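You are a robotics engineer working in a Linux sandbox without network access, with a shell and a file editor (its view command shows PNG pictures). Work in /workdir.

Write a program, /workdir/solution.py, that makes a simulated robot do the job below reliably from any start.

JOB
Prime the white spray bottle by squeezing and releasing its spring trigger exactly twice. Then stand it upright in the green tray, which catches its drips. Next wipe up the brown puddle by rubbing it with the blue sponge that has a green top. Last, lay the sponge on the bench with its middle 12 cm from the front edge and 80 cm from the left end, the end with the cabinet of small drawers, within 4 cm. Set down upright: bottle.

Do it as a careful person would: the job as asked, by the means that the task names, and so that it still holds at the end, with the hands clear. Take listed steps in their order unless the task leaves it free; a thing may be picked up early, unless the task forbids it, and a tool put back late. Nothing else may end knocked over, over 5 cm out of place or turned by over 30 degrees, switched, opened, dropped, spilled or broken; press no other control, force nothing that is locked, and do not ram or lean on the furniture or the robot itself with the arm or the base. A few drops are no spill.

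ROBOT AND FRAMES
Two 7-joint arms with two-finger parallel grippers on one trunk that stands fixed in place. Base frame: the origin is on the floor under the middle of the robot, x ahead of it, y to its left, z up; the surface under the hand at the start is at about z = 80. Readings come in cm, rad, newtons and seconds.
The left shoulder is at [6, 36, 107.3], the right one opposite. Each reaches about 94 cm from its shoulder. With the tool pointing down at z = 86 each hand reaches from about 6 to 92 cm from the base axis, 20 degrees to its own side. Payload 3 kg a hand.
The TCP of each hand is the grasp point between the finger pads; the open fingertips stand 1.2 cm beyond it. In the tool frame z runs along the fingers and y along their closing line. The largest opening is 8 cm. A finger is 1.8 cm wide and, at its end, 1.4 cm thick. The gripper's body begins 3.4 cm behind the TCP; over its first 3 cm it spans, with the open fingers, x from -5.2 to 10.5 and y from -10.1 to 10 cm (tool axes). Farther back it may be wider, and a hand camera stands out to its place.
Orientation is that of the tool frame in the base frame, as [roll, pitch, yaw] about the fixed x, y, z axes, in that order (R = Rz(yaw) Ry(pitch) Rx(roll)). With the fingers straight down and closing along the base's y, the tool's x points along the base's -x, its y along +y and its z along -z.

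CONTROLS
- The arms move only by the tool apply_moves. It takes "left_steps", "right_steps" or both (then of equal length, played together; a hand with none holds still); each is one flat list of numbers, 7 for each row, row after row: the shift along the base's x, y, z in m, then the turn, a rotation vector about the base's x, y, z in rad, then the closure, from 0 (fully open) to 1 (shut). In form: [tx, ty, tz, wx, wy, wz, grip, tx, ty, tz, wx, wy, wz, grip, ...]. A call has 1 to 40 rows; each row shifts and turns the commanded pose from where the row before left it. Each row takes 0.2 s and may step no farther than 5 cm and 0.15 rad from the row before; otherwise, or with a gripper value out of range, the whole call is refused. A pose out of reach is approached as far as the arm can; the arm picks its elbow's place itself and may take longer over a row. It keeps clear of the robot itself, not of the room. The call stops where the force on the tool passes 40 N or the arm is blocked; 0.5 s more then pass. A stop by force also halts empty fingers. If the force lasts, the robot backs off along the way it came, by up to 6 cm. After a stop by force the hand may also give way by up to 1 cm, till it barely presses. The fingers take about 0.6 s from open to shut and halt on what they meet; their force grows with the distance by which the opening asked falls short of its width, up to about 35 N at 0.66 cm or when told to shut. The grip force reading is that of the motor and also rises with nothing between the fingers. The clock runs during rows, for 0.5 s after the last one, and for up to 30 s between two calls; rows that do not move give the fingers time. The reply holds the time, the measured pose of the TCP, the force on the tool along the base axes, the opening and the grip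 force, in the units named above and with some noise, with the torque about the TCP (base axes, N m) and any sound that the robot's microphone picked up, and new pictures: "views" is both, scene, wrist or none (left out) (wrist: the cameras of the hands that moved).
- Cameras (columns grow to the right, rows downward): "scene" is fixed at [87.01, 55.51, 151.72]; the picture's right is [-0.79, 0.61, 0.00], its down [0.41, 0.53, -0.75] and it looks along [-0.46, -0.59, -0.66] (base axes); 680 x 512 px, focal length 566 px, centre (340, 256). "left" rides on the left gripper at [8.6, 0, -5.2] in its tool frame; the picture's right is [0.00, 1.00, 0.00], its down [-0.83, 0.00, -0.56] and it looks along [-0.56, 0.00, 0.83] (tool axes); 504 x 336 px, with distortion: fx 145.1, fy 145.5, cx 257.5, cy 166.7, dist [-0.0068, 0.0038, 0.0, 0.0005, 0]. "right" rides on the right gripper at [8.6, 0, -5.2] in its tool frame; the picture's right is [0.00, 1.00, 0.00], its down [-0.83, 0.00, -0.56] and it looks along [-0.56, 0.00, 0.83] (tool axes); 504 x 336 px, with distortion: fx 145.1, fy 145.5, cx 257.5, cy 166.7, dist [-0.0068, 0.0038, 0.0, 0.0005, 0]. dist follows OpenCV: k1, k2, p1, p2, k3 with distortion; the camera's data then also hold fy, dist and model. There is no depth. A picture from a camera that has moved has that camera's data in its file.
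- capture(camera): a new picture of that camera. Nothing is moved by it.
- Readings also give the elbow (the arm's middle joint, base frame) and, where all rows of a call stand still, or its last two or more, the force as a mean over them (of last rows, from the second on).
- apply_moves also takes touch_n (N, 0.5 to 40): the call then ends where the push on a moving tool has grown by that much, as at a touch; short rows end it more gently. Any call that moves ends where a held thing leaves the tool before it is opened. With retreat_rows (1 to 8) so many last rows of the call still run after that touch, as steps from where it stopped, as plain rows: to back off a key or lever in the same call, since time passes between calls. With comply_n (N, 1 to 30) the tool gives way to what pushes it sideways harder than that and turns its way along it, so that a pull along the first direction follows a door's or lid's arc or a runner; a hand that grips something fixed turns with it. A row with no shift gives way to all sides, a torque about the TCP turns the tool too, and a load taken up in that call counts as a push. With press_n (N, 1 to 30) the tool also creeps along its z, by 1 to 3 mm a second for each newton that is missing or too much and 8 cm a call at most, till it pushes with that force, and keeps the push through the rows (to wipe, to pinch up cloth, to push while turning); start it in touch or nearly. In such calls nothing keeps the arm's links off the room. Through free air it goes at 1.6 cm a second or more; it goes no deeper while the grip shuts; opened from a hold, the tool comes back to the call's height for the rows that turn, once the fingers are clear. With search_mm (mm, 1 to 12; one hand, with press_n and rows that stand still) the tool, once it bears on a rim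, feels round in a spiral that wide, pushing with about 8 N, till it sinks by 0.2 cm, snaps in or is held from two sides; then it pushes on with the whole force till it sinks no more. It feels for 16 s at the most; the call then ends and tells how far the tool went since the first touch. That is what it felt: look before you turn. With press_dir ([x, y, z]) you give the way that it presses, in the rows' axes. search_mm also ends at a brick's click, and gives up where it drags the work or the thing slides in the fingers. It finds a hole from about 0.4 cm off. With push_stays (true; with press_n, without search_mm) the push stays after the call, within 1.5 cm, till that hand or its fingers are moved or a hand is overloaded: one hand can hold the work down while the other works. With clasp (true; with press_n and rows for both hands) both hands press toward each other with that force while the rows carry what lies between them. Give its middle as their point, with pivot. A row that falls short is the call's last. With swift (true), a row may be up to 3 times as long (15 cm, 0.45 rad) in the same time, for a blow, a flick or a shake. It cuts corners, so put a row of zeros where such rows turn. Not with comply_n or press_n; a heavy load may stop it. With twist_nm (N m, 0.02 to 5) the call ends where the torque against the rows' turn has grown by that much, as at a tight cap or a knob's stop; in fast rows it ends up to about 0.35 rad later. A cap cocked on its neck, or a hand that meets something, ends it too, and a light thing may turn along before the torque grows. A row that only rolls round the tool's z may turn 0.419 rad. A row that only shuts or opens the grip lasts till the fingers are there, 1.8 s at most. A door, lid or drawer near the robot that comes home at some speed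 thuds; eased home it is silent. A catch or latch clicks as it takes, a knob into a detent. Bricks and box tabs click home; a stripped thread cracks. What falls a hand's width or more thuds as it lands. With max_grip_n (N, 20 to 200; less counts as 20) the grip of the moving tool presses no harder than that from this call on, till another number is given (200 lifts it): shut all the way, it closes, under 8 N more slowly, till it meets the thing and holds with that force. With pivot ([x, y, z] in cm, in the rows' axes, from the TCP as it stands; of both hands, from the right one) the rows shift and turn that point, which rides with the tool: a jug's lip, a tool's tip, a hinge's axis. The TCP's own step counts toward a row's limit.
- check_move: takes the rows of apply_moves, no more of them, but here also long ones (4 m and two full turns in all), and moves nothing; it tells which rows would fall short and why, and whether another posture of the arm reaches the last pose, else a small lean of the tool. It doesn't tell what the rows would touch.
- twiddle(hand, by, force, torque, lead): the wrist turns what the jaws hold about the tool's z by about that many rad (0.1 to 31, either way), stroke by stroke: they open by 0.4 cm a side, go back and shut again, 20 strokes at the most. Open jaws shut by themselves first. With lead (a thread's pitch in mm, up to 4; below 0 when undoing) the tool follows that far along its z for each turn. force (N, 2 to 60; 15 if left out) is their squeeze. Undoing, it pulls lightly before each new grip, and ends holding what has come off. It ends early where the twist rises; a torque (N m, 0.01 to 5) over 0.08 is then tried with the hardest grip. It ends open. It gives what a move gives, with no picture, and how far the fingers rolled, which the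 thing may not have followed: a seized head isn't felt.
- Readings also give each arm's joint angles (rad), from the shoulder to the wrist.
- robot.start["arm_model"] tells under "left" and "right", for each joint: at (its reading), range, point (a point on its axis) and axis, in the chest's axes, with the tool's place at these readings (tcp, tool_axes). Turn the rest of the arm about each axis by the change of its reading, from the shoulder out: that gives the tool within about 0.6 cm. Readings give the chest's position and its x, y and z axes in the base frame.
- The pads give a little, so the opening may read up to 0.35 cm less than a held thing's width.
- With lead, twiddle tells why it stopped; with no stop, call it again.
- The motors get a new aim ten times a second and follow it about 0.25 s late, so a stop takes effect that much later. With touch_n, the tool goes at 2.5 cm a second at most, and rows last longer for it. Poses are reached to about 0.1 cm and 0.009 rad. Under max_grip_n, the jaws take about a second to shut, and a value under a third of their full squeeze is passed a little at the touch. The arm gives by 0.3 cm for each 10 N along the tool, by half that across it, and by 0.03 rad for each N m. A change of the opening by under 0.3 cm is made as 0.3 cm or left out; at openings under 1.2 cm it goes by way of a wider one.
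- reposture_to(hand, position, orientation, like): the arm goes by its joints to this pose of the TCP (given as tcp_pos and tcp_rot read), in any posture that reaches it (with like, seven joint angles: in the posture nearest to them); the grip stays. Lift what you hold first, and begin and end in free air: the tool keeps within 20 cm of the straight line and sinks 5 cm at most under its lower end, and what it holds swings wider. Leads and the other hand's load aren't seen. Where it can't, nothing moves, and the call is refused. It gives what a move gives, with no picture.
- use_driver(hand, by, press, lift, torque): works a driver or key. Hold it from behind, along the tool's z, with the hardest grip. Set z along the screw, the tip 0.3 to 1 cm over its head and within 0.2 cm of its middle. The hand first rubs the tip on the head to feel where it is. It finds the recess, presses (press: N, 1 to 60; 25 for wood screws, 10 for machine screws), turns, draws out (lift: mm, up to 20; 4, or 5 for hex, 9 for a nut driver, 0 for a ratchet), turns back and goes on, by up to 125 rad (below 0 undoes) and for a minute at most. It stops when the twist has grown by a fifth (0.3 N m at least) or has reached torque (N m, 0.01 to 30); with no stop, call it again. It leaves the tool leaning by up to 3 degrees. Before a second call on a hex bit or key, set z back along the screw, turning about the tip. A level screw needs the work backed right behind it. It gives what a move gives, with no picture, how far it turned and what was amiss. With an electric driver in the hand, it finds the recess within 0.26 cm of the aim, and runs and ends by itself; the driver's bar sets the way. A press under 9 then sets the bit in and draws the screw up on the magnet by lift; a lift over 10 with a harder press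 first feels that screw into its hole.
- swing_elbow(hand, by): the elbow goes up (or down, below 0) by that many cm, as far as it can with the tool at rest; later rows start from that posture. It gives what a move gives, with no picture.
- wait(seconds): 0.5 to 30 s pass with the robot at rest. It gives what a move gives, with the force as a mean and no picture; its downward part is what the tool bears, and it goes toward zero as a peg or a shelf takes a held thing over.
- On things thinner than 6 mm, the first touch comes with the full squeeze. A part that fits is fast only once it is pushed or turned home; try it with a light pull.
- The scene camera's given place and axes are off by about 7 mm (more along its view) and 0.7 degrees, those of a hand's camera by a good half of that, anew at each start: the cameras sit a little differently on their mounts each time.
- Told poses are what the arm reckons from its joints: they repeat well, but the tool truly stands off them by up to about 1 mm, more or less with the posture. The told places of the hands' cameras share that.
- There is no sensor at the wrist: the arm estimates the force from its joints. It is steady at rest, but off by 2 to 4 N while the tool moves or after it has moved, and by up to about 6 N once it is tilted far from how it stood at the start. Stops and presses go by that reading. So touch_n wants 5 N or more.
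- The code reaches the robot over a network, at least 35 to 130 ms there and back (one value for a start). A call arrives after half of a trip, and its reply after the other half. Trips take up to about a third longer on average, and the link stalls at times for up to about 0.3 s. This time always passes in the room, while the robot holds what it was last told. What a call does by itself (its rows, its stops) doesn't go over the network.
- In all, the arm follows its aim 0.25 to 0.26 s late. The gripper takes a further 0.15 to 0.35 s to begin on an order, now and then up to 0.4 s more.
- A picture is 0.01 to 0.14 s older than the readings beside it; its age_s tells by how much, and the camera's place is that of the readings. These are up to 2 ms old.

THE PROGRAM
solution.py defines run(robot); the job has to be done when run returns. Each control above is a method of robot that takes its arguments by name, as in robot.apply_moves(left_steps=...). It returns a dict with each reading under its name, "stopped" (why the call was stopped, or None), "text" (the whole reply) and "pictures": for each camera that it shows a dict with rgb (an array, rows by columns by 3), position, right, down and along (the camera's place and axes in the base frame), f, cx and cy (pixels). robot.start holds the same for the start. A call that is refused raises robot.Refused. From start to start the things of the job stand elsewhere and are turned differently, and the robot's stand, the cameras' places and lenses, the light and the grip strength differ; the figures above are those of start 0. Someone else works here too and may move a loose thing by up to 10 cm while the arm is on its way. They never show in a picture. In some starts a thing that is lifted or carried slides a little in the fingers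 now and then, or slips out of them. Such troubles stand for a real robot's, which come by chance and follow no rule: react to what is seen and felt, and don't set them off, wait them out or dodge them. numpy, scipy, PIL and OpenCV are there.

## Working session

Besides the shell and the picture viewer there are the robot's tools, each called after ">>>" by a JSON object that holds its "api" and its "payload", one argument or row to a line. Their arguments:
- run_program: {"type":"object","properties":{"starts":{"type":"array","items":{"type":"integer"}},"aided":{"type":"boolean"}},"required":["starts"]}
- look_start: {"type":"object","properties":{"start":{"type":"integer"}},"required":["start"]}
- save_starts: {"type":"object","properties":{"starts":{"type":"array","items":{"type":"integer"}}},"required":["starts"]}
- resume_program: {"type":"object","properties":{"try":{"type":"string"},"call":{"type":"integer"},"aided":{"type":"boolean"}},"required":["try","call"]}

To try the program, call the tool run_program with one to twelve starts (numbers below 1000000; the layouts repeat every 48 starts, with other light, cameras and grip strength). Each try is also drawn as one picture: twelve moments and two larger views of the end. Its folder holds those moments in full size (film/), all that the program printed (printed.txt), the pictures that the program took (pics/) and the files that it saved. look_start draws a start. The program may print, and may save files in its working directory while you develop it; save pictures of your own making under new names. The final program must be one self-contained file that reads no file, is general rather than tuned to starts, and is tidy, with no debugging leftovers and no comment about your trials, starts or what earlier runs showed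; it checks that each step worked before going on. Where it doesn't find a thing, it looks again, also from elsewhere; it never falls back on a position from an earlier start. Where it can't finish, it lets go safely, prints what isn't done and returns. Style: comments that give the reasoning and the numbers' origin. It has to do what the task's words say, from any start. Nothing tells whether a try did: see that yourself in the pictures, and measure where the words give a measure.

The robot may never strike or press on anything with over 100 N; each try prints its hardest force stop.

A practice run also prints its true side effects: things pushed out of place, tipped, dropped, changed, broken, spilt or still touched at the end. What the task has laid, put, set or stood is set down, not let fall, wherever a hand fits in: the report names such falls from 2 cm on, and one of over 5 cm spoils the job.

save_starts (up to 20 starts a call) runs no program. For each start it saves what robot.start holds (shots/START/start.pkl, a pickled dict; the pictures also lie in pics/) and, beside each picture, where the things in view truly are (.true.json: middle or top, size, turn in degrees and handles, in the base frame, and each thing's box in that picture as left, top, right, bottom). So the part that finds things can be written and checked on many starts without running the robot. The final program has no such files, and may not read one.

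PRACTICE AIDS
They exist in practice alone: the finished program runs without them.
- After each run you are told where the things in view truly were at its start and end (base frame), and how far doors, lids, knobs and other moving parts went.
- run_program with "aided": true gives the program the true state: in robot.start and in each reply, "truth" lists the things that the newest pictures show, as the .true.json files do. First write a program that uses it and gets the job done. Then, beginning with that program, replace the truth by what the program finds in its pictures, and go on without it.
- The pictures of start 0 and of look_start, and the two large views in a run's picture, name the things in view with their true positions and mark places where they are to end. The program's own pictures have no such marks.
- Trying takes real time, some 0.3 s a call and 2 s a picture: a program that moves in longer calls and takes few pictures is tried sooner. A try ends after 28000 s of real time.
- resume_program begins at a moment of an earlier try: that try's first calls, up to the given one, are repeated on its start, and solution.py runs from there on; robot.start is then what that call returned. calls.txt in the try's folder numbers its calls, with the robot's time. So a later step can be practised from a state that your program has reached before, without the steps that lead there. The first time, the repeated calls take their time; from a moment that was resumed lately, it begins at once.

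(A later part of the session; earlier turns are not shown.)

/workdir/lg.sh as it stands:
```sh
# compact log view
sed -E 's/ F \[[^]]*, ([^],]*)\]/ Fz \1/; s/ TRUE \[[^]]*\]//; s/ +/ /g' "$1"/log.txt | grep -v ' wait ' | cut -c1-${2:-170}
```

>>> {"api": "run_program", "payload": {
  "starts": [157,158,172,176,188,151,183,184,155,160],
  "aided": true
}}

```text
start 157: the program ran to its end; ended at 239 s after 146 calls; force stops 0; side effects: none; picture: runs/022_start157/film.png
truly, at the start (base frame, cm): bench cleaner bottle trigger middle [79.6, 8.5, 98.0], turned to -0.0 degrees (shut 0.0, open 20.0); bench cleaner bottle middle [78.9, 5.5, 91.2], turned -103.0 degrees; passed parts tray top [67.3, -19.1, 80.3], turned 30.0 degrees; sponge middle [72.0, 20.0, 81.6]; workbench front strip top [67.5, 20.0, 80.0], turned -90.0 degrees; passed parts tray middle [67.3, -19.1, 81.1], turned 30.0 degrees; wire offcut middle [85.0, -21.1, 80.1], turned -80.0 degrees; wire offcut middle [88.5, -23.1, 80.1], turned -30.0 degrees; power bank middle [86.1, 23.7, 80.7], turned -84.0 degrees; brass standoff middle [84.7, 48.3, 80.2], turned -50.0 degrees; splitter board middle [86.5, -2.5, 80.4], turned -102.0 degrees; small nylon gear middle [88.0, 42.0, 80.4], turned -90.0 degrees; soldering iron middle [97.3, -33.0, 84.0], turned -90.0 degrees; splitter board middle [94.0, -10.0, 80.4], turned -82.0 degrees; cable tie middle [86.6, 11.5, 80.2], turned 91.0 degrees; motor wire middle [92.1, 23.9, 80.3]
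truly, at the end (base frame, cm): bench cleaner bottle trigger middle [64.6, -20.8, 98.4], turned to -0.0 degrees (shut 0.0, open 20.0); bench cleaner bottle middle [67.3, -19.3, 91.6], turned 30.0 degrees; passed parts tray top [67.3, -19.1, 80.3], turned 30.0 degrees; sponge middle [67.0, 29.7, 81.6]; workbench front strip top [67.5, 20.0, 80.0], turned -90.0 degrees
truly, parts that move: bench cleaner bottle trigger turns from 0 (shut) to 20 (open) degrees: -0 at the start, -0 to 20 on the way, -0 at the end; number two servo shaft turns from -90 (shut) to 90 (open) degrees: 20 at the start, 20 to 20 on the way, 20 at the end
wipe: the left hand was stopped in row 5 (left hand): the held thing left the tool; the commanded pose is now the measured one
Done.

start 158: the program ran to its end; ended at 230 s after 145 calls; force stops 0; side effects: none; picture: runs/022_start158/film.png
truly, at the start (base frame, cm): bench cleaner bottle trigger middle [70.8, 13.8, 98.0], turned to -0.0 degrees (shut 0.0, open 20.0); bench cleaner bottle middle [70.9, 10.7, 91.2], turned -89.0 degrees; passed parts tray top [60.1, -43.3, 80.3], turned -74.0 degrees; sponge middle [67.0, 25.0, 81.6]; workbench front strip top [62.5, 25.0, 80.0], turned -90.0 degrees; passed parts tray middle [60.1, -43.3, 81.1], turned -74.0 degrees; wire offcut middle [83.5, -18.1, 80.1], turned -30.0 degrees; soldering iron middle [92.3, -28.0, 84.0], turned -90.0 degrees; splitter board middle [81.5, 2.5, 80.4], turned -102.0 degrees
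truly, at the end (base frame, cm): bench cleaner bottle trigger middle [59.3, -40.3, 98.4], turned to -0.0 degrees (shut 0.0, open 20.0); bench cleaner bottle middle [60.2, -43.2, 91.6], turned -74.0 degrees; passed parts tray top [60.1, -43.3, 80.3], turned -74.0 degrees; sponge middle [62.5, 34.4, 81.6]; workbench front strip top [62.5, 25.0, 80.0], turned -90.0 degrees; cable tie middle [81.6, 16.5, 80.2], turned 91.0 degrees
truly, parts that move: bench cleaner bottle trigger turns from 0 (shut) to 20 (open) degrees: -0 at the start, -0 to 20 on the way, -0 at the end; number two servo shaft turns from -90 (shut) to 90 (open) degrees: 20 at the start, 20 to 20 on the way, 20 at the end
stand_in_tray: the bottle has slid in the fingers and needs a new grip
Done.

start 172: the program ran to its end; ended at 194 s after 127 calls; force stops 0; side effects: none; picture: runs/022_start172/film.png
truly, at the start (base frame, cm): bench cleaner bottle trigger middle [85.3, -24.2, 98.0], turned to -0.0 degrees (shut 0.0, open 20.0); bench cleaner bottle middle [84.2, -27.1, 91.2], turned -111.0 degrees; passed parts tray top [69.0, -30.4, 80.3], turned -164.0 degrees; sponge middle [78.3, 14.1, 81.6]; workbench front strip top [72.5, 15.0, 80.0], turned -90.0 degrees; passed parts tray middle [69.0, -30.4, 81.1], turned -164.0 degrees
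truly, at the end (base frame, cm): bench cleaner bottle trigger middle [71.7, -29.5, 98.4], turned to -0.0 degrees (shut 0.0, open 20.0); bench cleaner bottle middle [68.7, -30.3, 91.6], turned -164.0 degrees; passed parts tray top [69.0, -30.4, 80.3], turned -164.0 degrees; sponge middle [72.3, 25.1, 81.6]; workbench front strip top [72.5, 15.0, 80.0], turned -90.0 degrees
truly, parts that move: bench cleaner bottle trigger turns from 0 (shut) to 20 (open) degrees: -0 at the start, -0 to 20 on the way, -0 at the end
Done.

start 176: the program ran to its end; ended at 203 s after 130 calls; force stops 0; side effects: none; picture: runs/022_start176/film.png
truly, at the start (base frame, cm): bench cleaner bottle trigger middle [86.8, 2.3, 98.0], turned to -0.0 degrees (shut 0.0, open 20.0); bench cleaner bottle middle [83.8, 1.4, 91.2], turned -164.0 degrees; passed parts tray top [72.8, -56.0, 80.3], turned 69.0 degrees; sponge middle [77.0, 15.0, 81.6]; workbench front strip top [72.5, 15.0, 80.0], turned -90.0 degrees; power bank middle [91.1, 18.7, 80.7], turned -84.0 degrees
truly, at the end (base frame, cm): bench cleaner bottle trigger middle [71.6, -59.0, 98.4], turned to -0.0 degrees (shut 0.0, open 20.0); bench cleaner bottle middle [72.7, -56.1, 91.6], turned 69.0 degrees; passed parts tray top [72.8, -56.0, 80.3], turned 69.0 degrees; sponge middle [72.1, 25.6, 81.6]; workbench front strip top [72.5, 15.0, 80.0], turned -90.0 degrees
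truly, parts that move: bench cleaner bottle trigger turns from 0 (shut) to 20 (open) degrees: -0 at the start, -0 to 20 on the way, -0 at the end; number two servo shaft turns from -90 (shut) to 90 (open) degrees: 20 at the start, 20 to 20 on the way, 20 at the end
Done.

start 188: the program ran to its end; ended at 198 s after 122 calls; force stops 0; side effects: none; picture: runs/022_start188/film.png
truly, at the start (base frame, cm): bench cleaner bottle trigger middle [84.8, -2.4, 98.0], turned to -0.0 degrees (shut 0.0, open 20.0); bench cleaner bottle middle [84.1, -5.4, 91.2], turned -103.0 degrees; passed parts tray top [69.3, -27.5, 80.3], turned 36.0 degrees; sponge middle [77.5, 23.2, 81.6]; workbench front strip top [72.5, 25.0, 80.0], turned -90.0 degrees; passed parts tray middle [69.3, -27.5, 81.1], turned 36.0 degrees
truly, at the end (base frame, cm): bench cleaner bottle trigger middle [71.4, -25.7, 98.4], turned to -0.0 degrees (shut 0.0, open 20.0); bench cleaner bottle middle [68.9, -27.5, 91.6], turned -145.0 degrees; passed parts tray top [69.3, -27.5, 80.3], turned 36.0 degrees; sponge middle [72.2, 35.3, 81.6]; workbench front strip top [72.5, 25.0, 80.0], turned -90.0 degrees
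truly, parts that move: bench cleaner bottle trigger turns from 0 (shut) to 20 (open) degrees: -0 at the start, -0 to 20 on the way, -0 at the end; number two servo shaft turns from -90 (shut) to 90 (open) degrees: 20 at the start, 20 to 20 on the way, 20 at the end
Done.

start 151: the program ran to its end; ended at 234 s after 153 calls; force stops 0; side effects: none; picture: runs/022_start151/film.png
truly, at the start (base frame, cm): bench cleaner bottle trigger middle [52.5, -26.4, 98.0], turned to -0.0 degrees (shut 0.0, open 20.0); bench cleaner bottle middle [52.7, -29.5, 91.2], turned -86.0 degrees; passed parts tray top [65.6, -16.9, 80.3], turned -97.0 degrees; sponge middle [67.0, 15.0, 81.6]; workbench front strip top [62.5, 15.0, 80.0], turned -90.0 degrees; passed parts tray middle [65.6, -16.9, 81.1], turned -97.0 degrees; soldering iron middle [92.3, -38.0, 84.0], turned -90.0 degrees
truly, at the end (base frame, cm): bench cleaner bottle trigger middle [66.0, -13.9, 98.4], turned to -0.0 degrees (shut 0.0, open 20.0); bench cleaner bottle middle [65.7, -17.0, 91.6], turned -97.0 degrees; passed parts tray top [65.6, -16.9, 80.3], turned -97.0 degrees; sponge middle [61.8, 25.4, 81.6]; workbench front strip top [62.5, 15.0, 80.0], turned -90.0 degrees; power bank middle [81.1, 18.7, 80.7], turned -84.0 degrees
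truly, parts that move: bench cleaner bottle trigger turns from 0 (shut) to 20 (open) degrees: -0 at the start, -0 to 20 on the way, -0 at the end; number two servo shaft turns from -90 (shut) to 90 (open) degrees: 20 at the start, 20 to 20 on the way, 20 at the end
Done.

start 183: the program ran to its end; ended at 190 s after 122 calls; force stops 0; side effects: none; picture: runs/022_start183/film.png
truly, at the start (base frame, cm): bench cleaner bottle trigger middle [59.1, -3.2, 98.0], turned to -0.0 degrees (shut 0.0, open 20.0); bench cleaner bottle middle [60.9, -5.7, 91.2], turned -54.0 degrees; passed parts tray top [64.4, -50.1, 80.3], turned 103.0 degrees; sponge middle [72.7, 18.4, 81.6]; workbench front strip top [67.5, 20.0, 80.0], turned -90.0 degrees; power bank middle [86.1, 23.7, 80.7], turned -85.0 degrees; cable tie middle [86.6, 11.5, 80.2], turned 91.0 degrees; passed parts tray middle [64.4, -50.1, 81.1], turned 103.0 degrees; small nylon gear middle [88.0, 42.0, 80.4], turned -90.0 degrees; big speed controller middle [93.5, 27.9, 80.5], turned -63.0 degrees; number two micro servo middle [93.5, 19.8, 80.6], turned -39.0 degrees; servo lead middle [91.7, 13.7, 80.3]; signal lead middle [97.7, 26.7, 80.3]
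truly, at the end (base frame, cm): bench cleaner bottle trigger middle [63.4, -46.9, 98.4], turned to -0.0 degrees (shut 0.0, open 20.0); bench cleaner bottle middle [64.0, -49.9, 91.6], turned -78.0 degrees; passed parts tray top [64.4, -50.1, 80.3], turned 103.0 degrees; sponge middle [67.5, 29.6, 81.6]; workbench front strip top [67.5, 20.0, 80.0], turned -90.0 degrees
truly, parts that move: bench cleaner bottle trigger turns from 0 (shut) to 20 (open) degrees: -0 at the start, -0 to 20 on the way, -0 at the end
Done.

start 184: the program ran to its end; ended at 244 s after 150 calls; force stops 0; side effects: none; picture: runs/022_start184/film.png
truly, at the start (base frame, cm): bench cleaner bottle trigger middle [54.8, -13.8, 98.0], turned to -0.0 degrees (shut 0.0, open 20.0); bench cleaner bottle middle [53.9, -10.9, 91.2], turned 108.0 degrees; passed parts tray top [56.1, -42.8, 80.3], turned -123.0 degrees; sponge middle [67.0, 20.0, 81.6]; workbench front strip top [62.5, 20.0, 80.0], turned -90.0 degrees; power bank middle [81.1, 23.7, 80.7], turned -85.0 degrees; cable tie middle [81.6, 11.5, 80.2], turned 91.0 degrees; small nylon gear middle [83.0, 42.0, 80.4], turned -90.0 degrees; motor wire middle [87.1, 23.9, 80.3]; big speed controller middle [88.5, 27.9, 80.5], turned -63.0 degrees; brass standoff middle [79.7, 48.3, 80.2], turned -50.0 degrees; passed parts tray middle [56.1, -42.8, 81.1], turned -123.0 degrees; number two micro servo middle [88.5, 19.8, 80.6], turned -39.0 degrees; servo lead middle [86.7, 13.7, 80.3]; wire offcut middle [80.0, -21.1, 80.1], turned -80.0 degrees; signal lead middle [92.7, 26.7, 80.3]
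truly, at the end (base frame, cm): bench cleaner bottle trigger middle [54.3, -45.6, 98.4], turned to -0.0 degrees (shut 0.0, open 20.0); bench cleaner bottle middle [56.0, -43.0, 91.6], turned 57.0 degrees; passed parts tray top [56.1, -42.8, 80.3], turned -123.0 degrees; sponge middle [62.1, 29.7, 81.6]; workbench front strip top [62.5, 20.0, 80.0], turned -90.0 degrees; passed parts tray middle [56.1, -42.8, 81.1], turned -123.0 degrees; power bank middle [81.1, 23.7, 80.7], turned -85.0 degrees
truly, parts that move: bench cleaner bottle trigger turns from 0 (shut) to 20 (open) degrees: -0 at the start, -0 to 20 on the way, -0 at the end; number two servo shaft turns from -90 (shut) to 90 (open) degrees: 20 at the start, 20 to 20 on the way, 20 at the end
Done.

start 155: the program ran to its end; ended at 277 s after 171 calls; force stops 0; side effects: none; picture: runs/022_start155/film.png
truly, at the start (base frame, cm): bench cleaner bottle trigger middle [57.6, -30.2, 98.0], turned to -0.0 degrees (shut 0.0, open 20.0); bench cleaner bottle middle [58.1, -27.1, 91.2], turned 79.0 degrees; passed parts tray top [68.1, -52.9, 80.3], turned -70.0 degrees; sponge middle [67.0, 20.0, 81.6]; workbench front strip top [62.5, 20.0, 80.0], turned -90.0 degrees; passed parts tray middle [68.1, -52.9, 81.1], turned -70.0 degrees; soldering iron middle [92.3, -33.0, 84.0], turned -90.0 degrees; power bank middle [81.1, 23.7, 80.7], turned -85.0 degrees; cable tie middle [81.6, 11.5, 80.2], turned 91.0 degrees; iron cord middle [89.1, -43.2, 80.8]; iron stand middle [93.0, -33.0, 82.5], turned -90.0 degrees; servo lead middle [86.7, 13.7, 80.3]; splitter board middle [81.5, -2.5, 80.4], turned -102.0 degrees; splitter board middle [89.0, -10.0, 80.4], turned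 -82.0 degrees; number two micro servo middle [88.5, 19.8, 80.6], turned -39.0 degrees
truly, at the end (base frame, cm): bench cleaner bottle trigger middle [69.0, -55.8, 98.4], turned to -0.0 degrees (shut 0.0, open 20.0); bench cleaner bottle middle [68.0, -52.9, 91.6], turned 110.0 degrees; passed parts tray top [68.1, -52.9, 80.3], turned -70.0 degrees; sponge middle [61.8, 29.6, 81.6]; workbench front strip top [62.5, 20.0, 80.0], turned -90.0 degrees; power bank middle [81.1, 23.7, 80.7], turned -85.0 degrees
truly, parts that move: bench cleaner bottle trigger turns from 0 (shut) to 20 (open) degrees: -0 at the start, -0 to 20 on the way, -0 at the end
stand_in_tray: the bottle has slid in the fingers and needs a new grip
Done.

start 160: the program ran to its end; ended at 198 s after 120 calls; force stops 0; side effects: none; picture: runs/022_start160/film.png
truly, at the start (base frame, cm): bench cleaner bottle trigger middle [82.8, -5.9, 98.0], turned to -0.0 degrees (shut 0.0, open 20.0); bench cleaner bottle middle [79.7, -6.1, 91.2], turned -177.0 degrees; passed parts tray top [72.1, -22.0, 80.3], turned 130.0 degrees; sponge middle [72.0, 25.0, 81.6]; workbench front strip top [67.5, 25.0, 80.0], turned -90.0 degrees; power bank middle [86.1, 28.7, 80.7], turned -85.0 degrees; passed parts tray middle [72.1, -22.0, 81.1], turned 130.0 degrees; cable tie middle [86.6, 16.5, 80.2], turned 91.0 degrees; servo lead middle [91.7, 18.7, 80.3]; number two micro servo middle [93.5, 24.8, 80.6], turned -39.0 degrees; big speed controller middle [93.5, 32.9, 80.5], turned -63.0 degrees; small nylon gear middle [88.0, 47.0, 80.4], turned -90.0 degrees
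truly, at the end (base frame, cm): bench cleaner bottle trigger middle [74.2, -24.4, 98.4], turned to -0.0 degrees (shut 0.0, open 20.0); bench cleaner bottle middle [72.2, -22.0, 91.6], turned 130.0 degrees; passed parts tray top [72.1, -22.0, 80.3], turned 130.0 degrees; sponge middle [67.1, 35.0, 81.6]; workbench front strip top [67.5, 25.0, 80.0], turned -90.0 degrees
truly, parts that move: bench cleaner bottle trigger turns from 0 (shut) to 20 (open) degrees: -0 at the start, -0 to 20 on the way, -0 at the end; heat dial turns from 0 (shut) to 270 (open) degrees: 0 at the start, 0 to 0 on the way, 0 at the end; number two servo shaft turns from -90 (shut) to 90 (open) degrees: 20 at the start, 20 to 20 on the way, 20 at the end
Done.
```

```bash
cd /workdir && sh lg.sh runs/022_start157 200 | sed -n '/pick_sponge/,$p' | head -90
```

```text
89 129.7 pick_sponge/find/travel repos l [60.0, 20.03, 120.0] Fz 0.2 w 7.99 g 0.1 
 search 90 sponge [71.91 20.06 80. ] yaw 90 tilt 0 m 0.91 83.2 ERR [-0.09 0.06 0. ] 
91 133.1 use_sponge/pick_sponge/travel repos l [66.27, 21.43, 119.97] Fz 1.2 w 7.99 g 0.1 
92 135.9 use_sponge/pick_sponge/move apply l [71.88, 20.04, 96.22] Fz 0.4 w 7.99 g 0.1 
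 track 93 sponge [72.03 20.11 80. ] yaw 90 tilt 0 m 0.90 83.2 ERR [0.03 0.11 0. ] 
94 137.7 use_sponge/pick_sponge/move apply l [72.02, 20.11, 86.71] Fz 0.2 w 7.99 g 0.0 
 track 95 sponge [72.12 20.1 80. ] yaw 90 tilt 0 m 0.92 83.2 ERR [0.12 0.1 0. ] 
96 139.1 use_sponge/pick_sponge/move apply l [72.14, 20.15, 86.72] Fz 0.0 w 7.99 g 0.1 
97 141.9 use_sponge/pick_sponge/feel apply l [72.13, 20.06, 82.22] Fz 0.4 w 7.99 g 0.0 
98 144.6 use_sponge/pick_sponge/grip apply l [72.15, 20.05, 82.22] Fz 1.9 w 3.02 g 10.2 stopped in row 3 (left hand): the held thing left the tool; the commanded pose is now the 
100 147.0 rub/carry_sponge/move apply l [72.13, 20.06, 84.15] Fz 0.0 w 2.94 g 11.8 
101 148.9 rub/carry_sponge/move apply l [68.88, 14.94, 84.26] Fz 0.5 w 2.97 g 11.4 stopped in row 5 (left hand): the held thing left the tool; the commanded pose is now the 
102 151.1 use_sponge/lower_sponge/feel apply l [68.95, 14.91, 82.14] Fz 2.8 w 2.97 g 11.7 stopped in row 5 (left hand): the force on the tool changed by as much as was asked; the c
103 151.9 use_sponge/lower_sponge/feel apply l [68.89, 14.94, 82.04] Fz 6.2 w 2.97 g 12.5 
104 154.8 use_sponge/let_go/grip apply l [68.89, 14.94, 82.06] Fz 0.6 w 7.99 g 0.1 
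106 157.5 use_sponge/let_go/move apply l [68.86, 15.0, 86.75] Fz 0.5 w 7.99 g 0.1 
PRINT wipe: the left hand was stopped in row 5 (left hand): the held thing left the tool; the commanded pose is now the measured one
107 159.7 _run_module_as_main/_run_code/rise apply l [68.8, 15.0, 106.28] Fz 1.1 w 7.99 g 0.0 
108 161.7 _run_code/rise/move apply l [64.92, 16.26, 119.91] Fz 0.5 w 7.99 g 0.1 
109 164.6 pick_sponge/find/travel repos l [60.03, 20.03, 119.96] Fz 1.2 w 7.99 g 0.1 
 search 110 sponge [68.78 14.81 80. ] yaw 90 tilt 0 m 0.92 83.2 ERR [-0.02 -0.09 0. ] 
111 167.7 use_sponge/pick_sponge/travel repos l [64.74, 16.18, 120.0] Fz 0.8 w 7.99 g 0.0 
112 170.6 use_sponge/pick_sponge/move apply l [68.78, 14.79, 96.2] Fz 0.9 w 7.99 g 0.0 
 track 113 sponge [68.91 14.95 80. ] yaw 90 tilt 0 m 0.90 83.2 ERR [0.11 0.05 0. ] 
114 172.4 use_sponge/pick_sponge/move apply l [68.92, 14.95, 86.7] Fz 0.8 w 7.99 g 0.2 
 track 115 sponge [68.87 14.97 80. ] yaw 90 tilt 0 m 0.92 83.2 ERR [0.07 0.07 0. ] 
116 173.6 use_sponge/pick_sponge/move apply l [68.89, 14.96, 86.68] Fz 0.7 w 7.99 g 0.1 
117 176.3 use_sponge/pick_sponge/feel apply l [68.89, 15.0, 82.15] Fz 0.9 w 7.99 g 0.1 
118 179.4 use_sponge/pick_sponge/grip apply l [68.89, 14.99, 82.24] Fz 1.6 w 3.0 g 11.4 
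120 181.7 rub/carry_sponge/move apply l [68.87, 15.02, 84.12] Fz 0.9 w 3.0 g 12.0 
121 183.1 rub/carry_sponge/move apply l [67.23, 12.38, 84.18] Fz 0.5 w 3.0 g 11.7 
122 184.6 rub/carry_sponge/move apply l [65.52, 9.81, 84.28] Fz 0.9 w 3.0 g 11.7 
123 186.6 rub/lower_sponge/feel apply l [65.56, 9.78, 82.12] Fz 2.9 w 3.0 g 11.7 stopped in row 5 (left hand): the force on the tool changed by as much as was asked; the c
124 187.4 rub/lower_sponge/feel apply l [65.57, 9.78, 82.0] Fz 6.2 w 3.0 g 11.2 
125 196.1 wipe/use_sponge/rub apply l [67.09, 7.17, 81.88] Fz 5.8 w 3.0 g 11.6 
126 198.3 wipe/use_sponge/rub apply l [65.44, 9.66, 81.87] Fz 6.4 w 3.0 g 11.6 
127 206.9 wipe/use_sponge/rub apply l [67.07, 7.13, 81.85] Fz 6.0 w 3.0 g 12.1 
128 209.1 wipe/use_sponge/rub apply l [65.44, 9.54, 81.83] Fz 6.9 w 3.0 g 12.2 
129 210.3 use_sponge/carry_sponge/move apply l [65.47, 9.7, 83.93] Fz 1.3 w 3.0 g 11.5 
130 212.5 use_sponge/carry_sponge/move apply l [66.24, 19.71, 84.24] Fz 0.5 w 3.0 g 11.4 
131 214.7 use_sponge/carry_sponge/move apply l [67.04, 29.81, 84.18] Fz 0.3 w 3.0 g 11.1 
132 216.8 use_sponge/lower_sponge/feel apply l [67.08, 29.83, 82.06] Fz 2.6 w 3.0 g 11.7 stopped in row 5 (left hand): the force on the tool changed by as much as was asked; the c
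133 217.7 use_sponge/lower_sponge/feel apply l [67.05, 29.85, 81.96] Fz 4.4 w 3.0 g 12.6 
134 220.5 use_sponge/let_go/grip apply l [67.04, 29.83, 82.0] Fz 0.1 w 7.99 g 0.0 
136 223.2 use_sponge/let_go/move apply l [66.95, 29.83, 86.8] Fz 0.0 w 7.99 g 0.1 
137 225.5 wet_spots/travel/rise apply l [66.92, 29.8, 106.19] Fz 1.2 w 7.99 g 0.0 
138 227.5 travel/rise/move apply l [67.03, 29.88, 120.01] Fz 1.0 w 7.99 g 0.1 
139 230.6 _w/wet_spots/travel repos l [65.59, 18.87, 119.96] Fz 1.6 w 7.99 g 0.1 
140 232.7 _w/wet_spots/move apply l [68.44, 17.94, 107.01] Fz 1.7 w 7.99 g 0.0 
142 234.6 _w/wet_spots/move apply l [68.47, 5.98, 107.01] Fz 0.1 w 7.99 g 0.1 
 wet 143 (0, '')
144 236.8 travel/rise/move apply l [61.76, 9.23, 120.02] Fz 0.4 w 7.99 g 0.1 
145 238.8 lay_sponge/find/travel repos l [59.92, 19.9, 119.98] Fz -0.2 w 7.99 g 0.0 
 search 146 sponge [66.88 29.76 80. ] yaw 90 tilt 0 m 0.89 83.2 ERR [-0.12 0.06 0. ] 
PRINT Done.
mounts {} corner (array([ 55. , 109.86, 80. ]), np.float64(0.0)) clicks 2 strokes 2 puddle (array([61.25, 5.5 ]), array([69.5 , 14.25])) cpu 12.061290984
```

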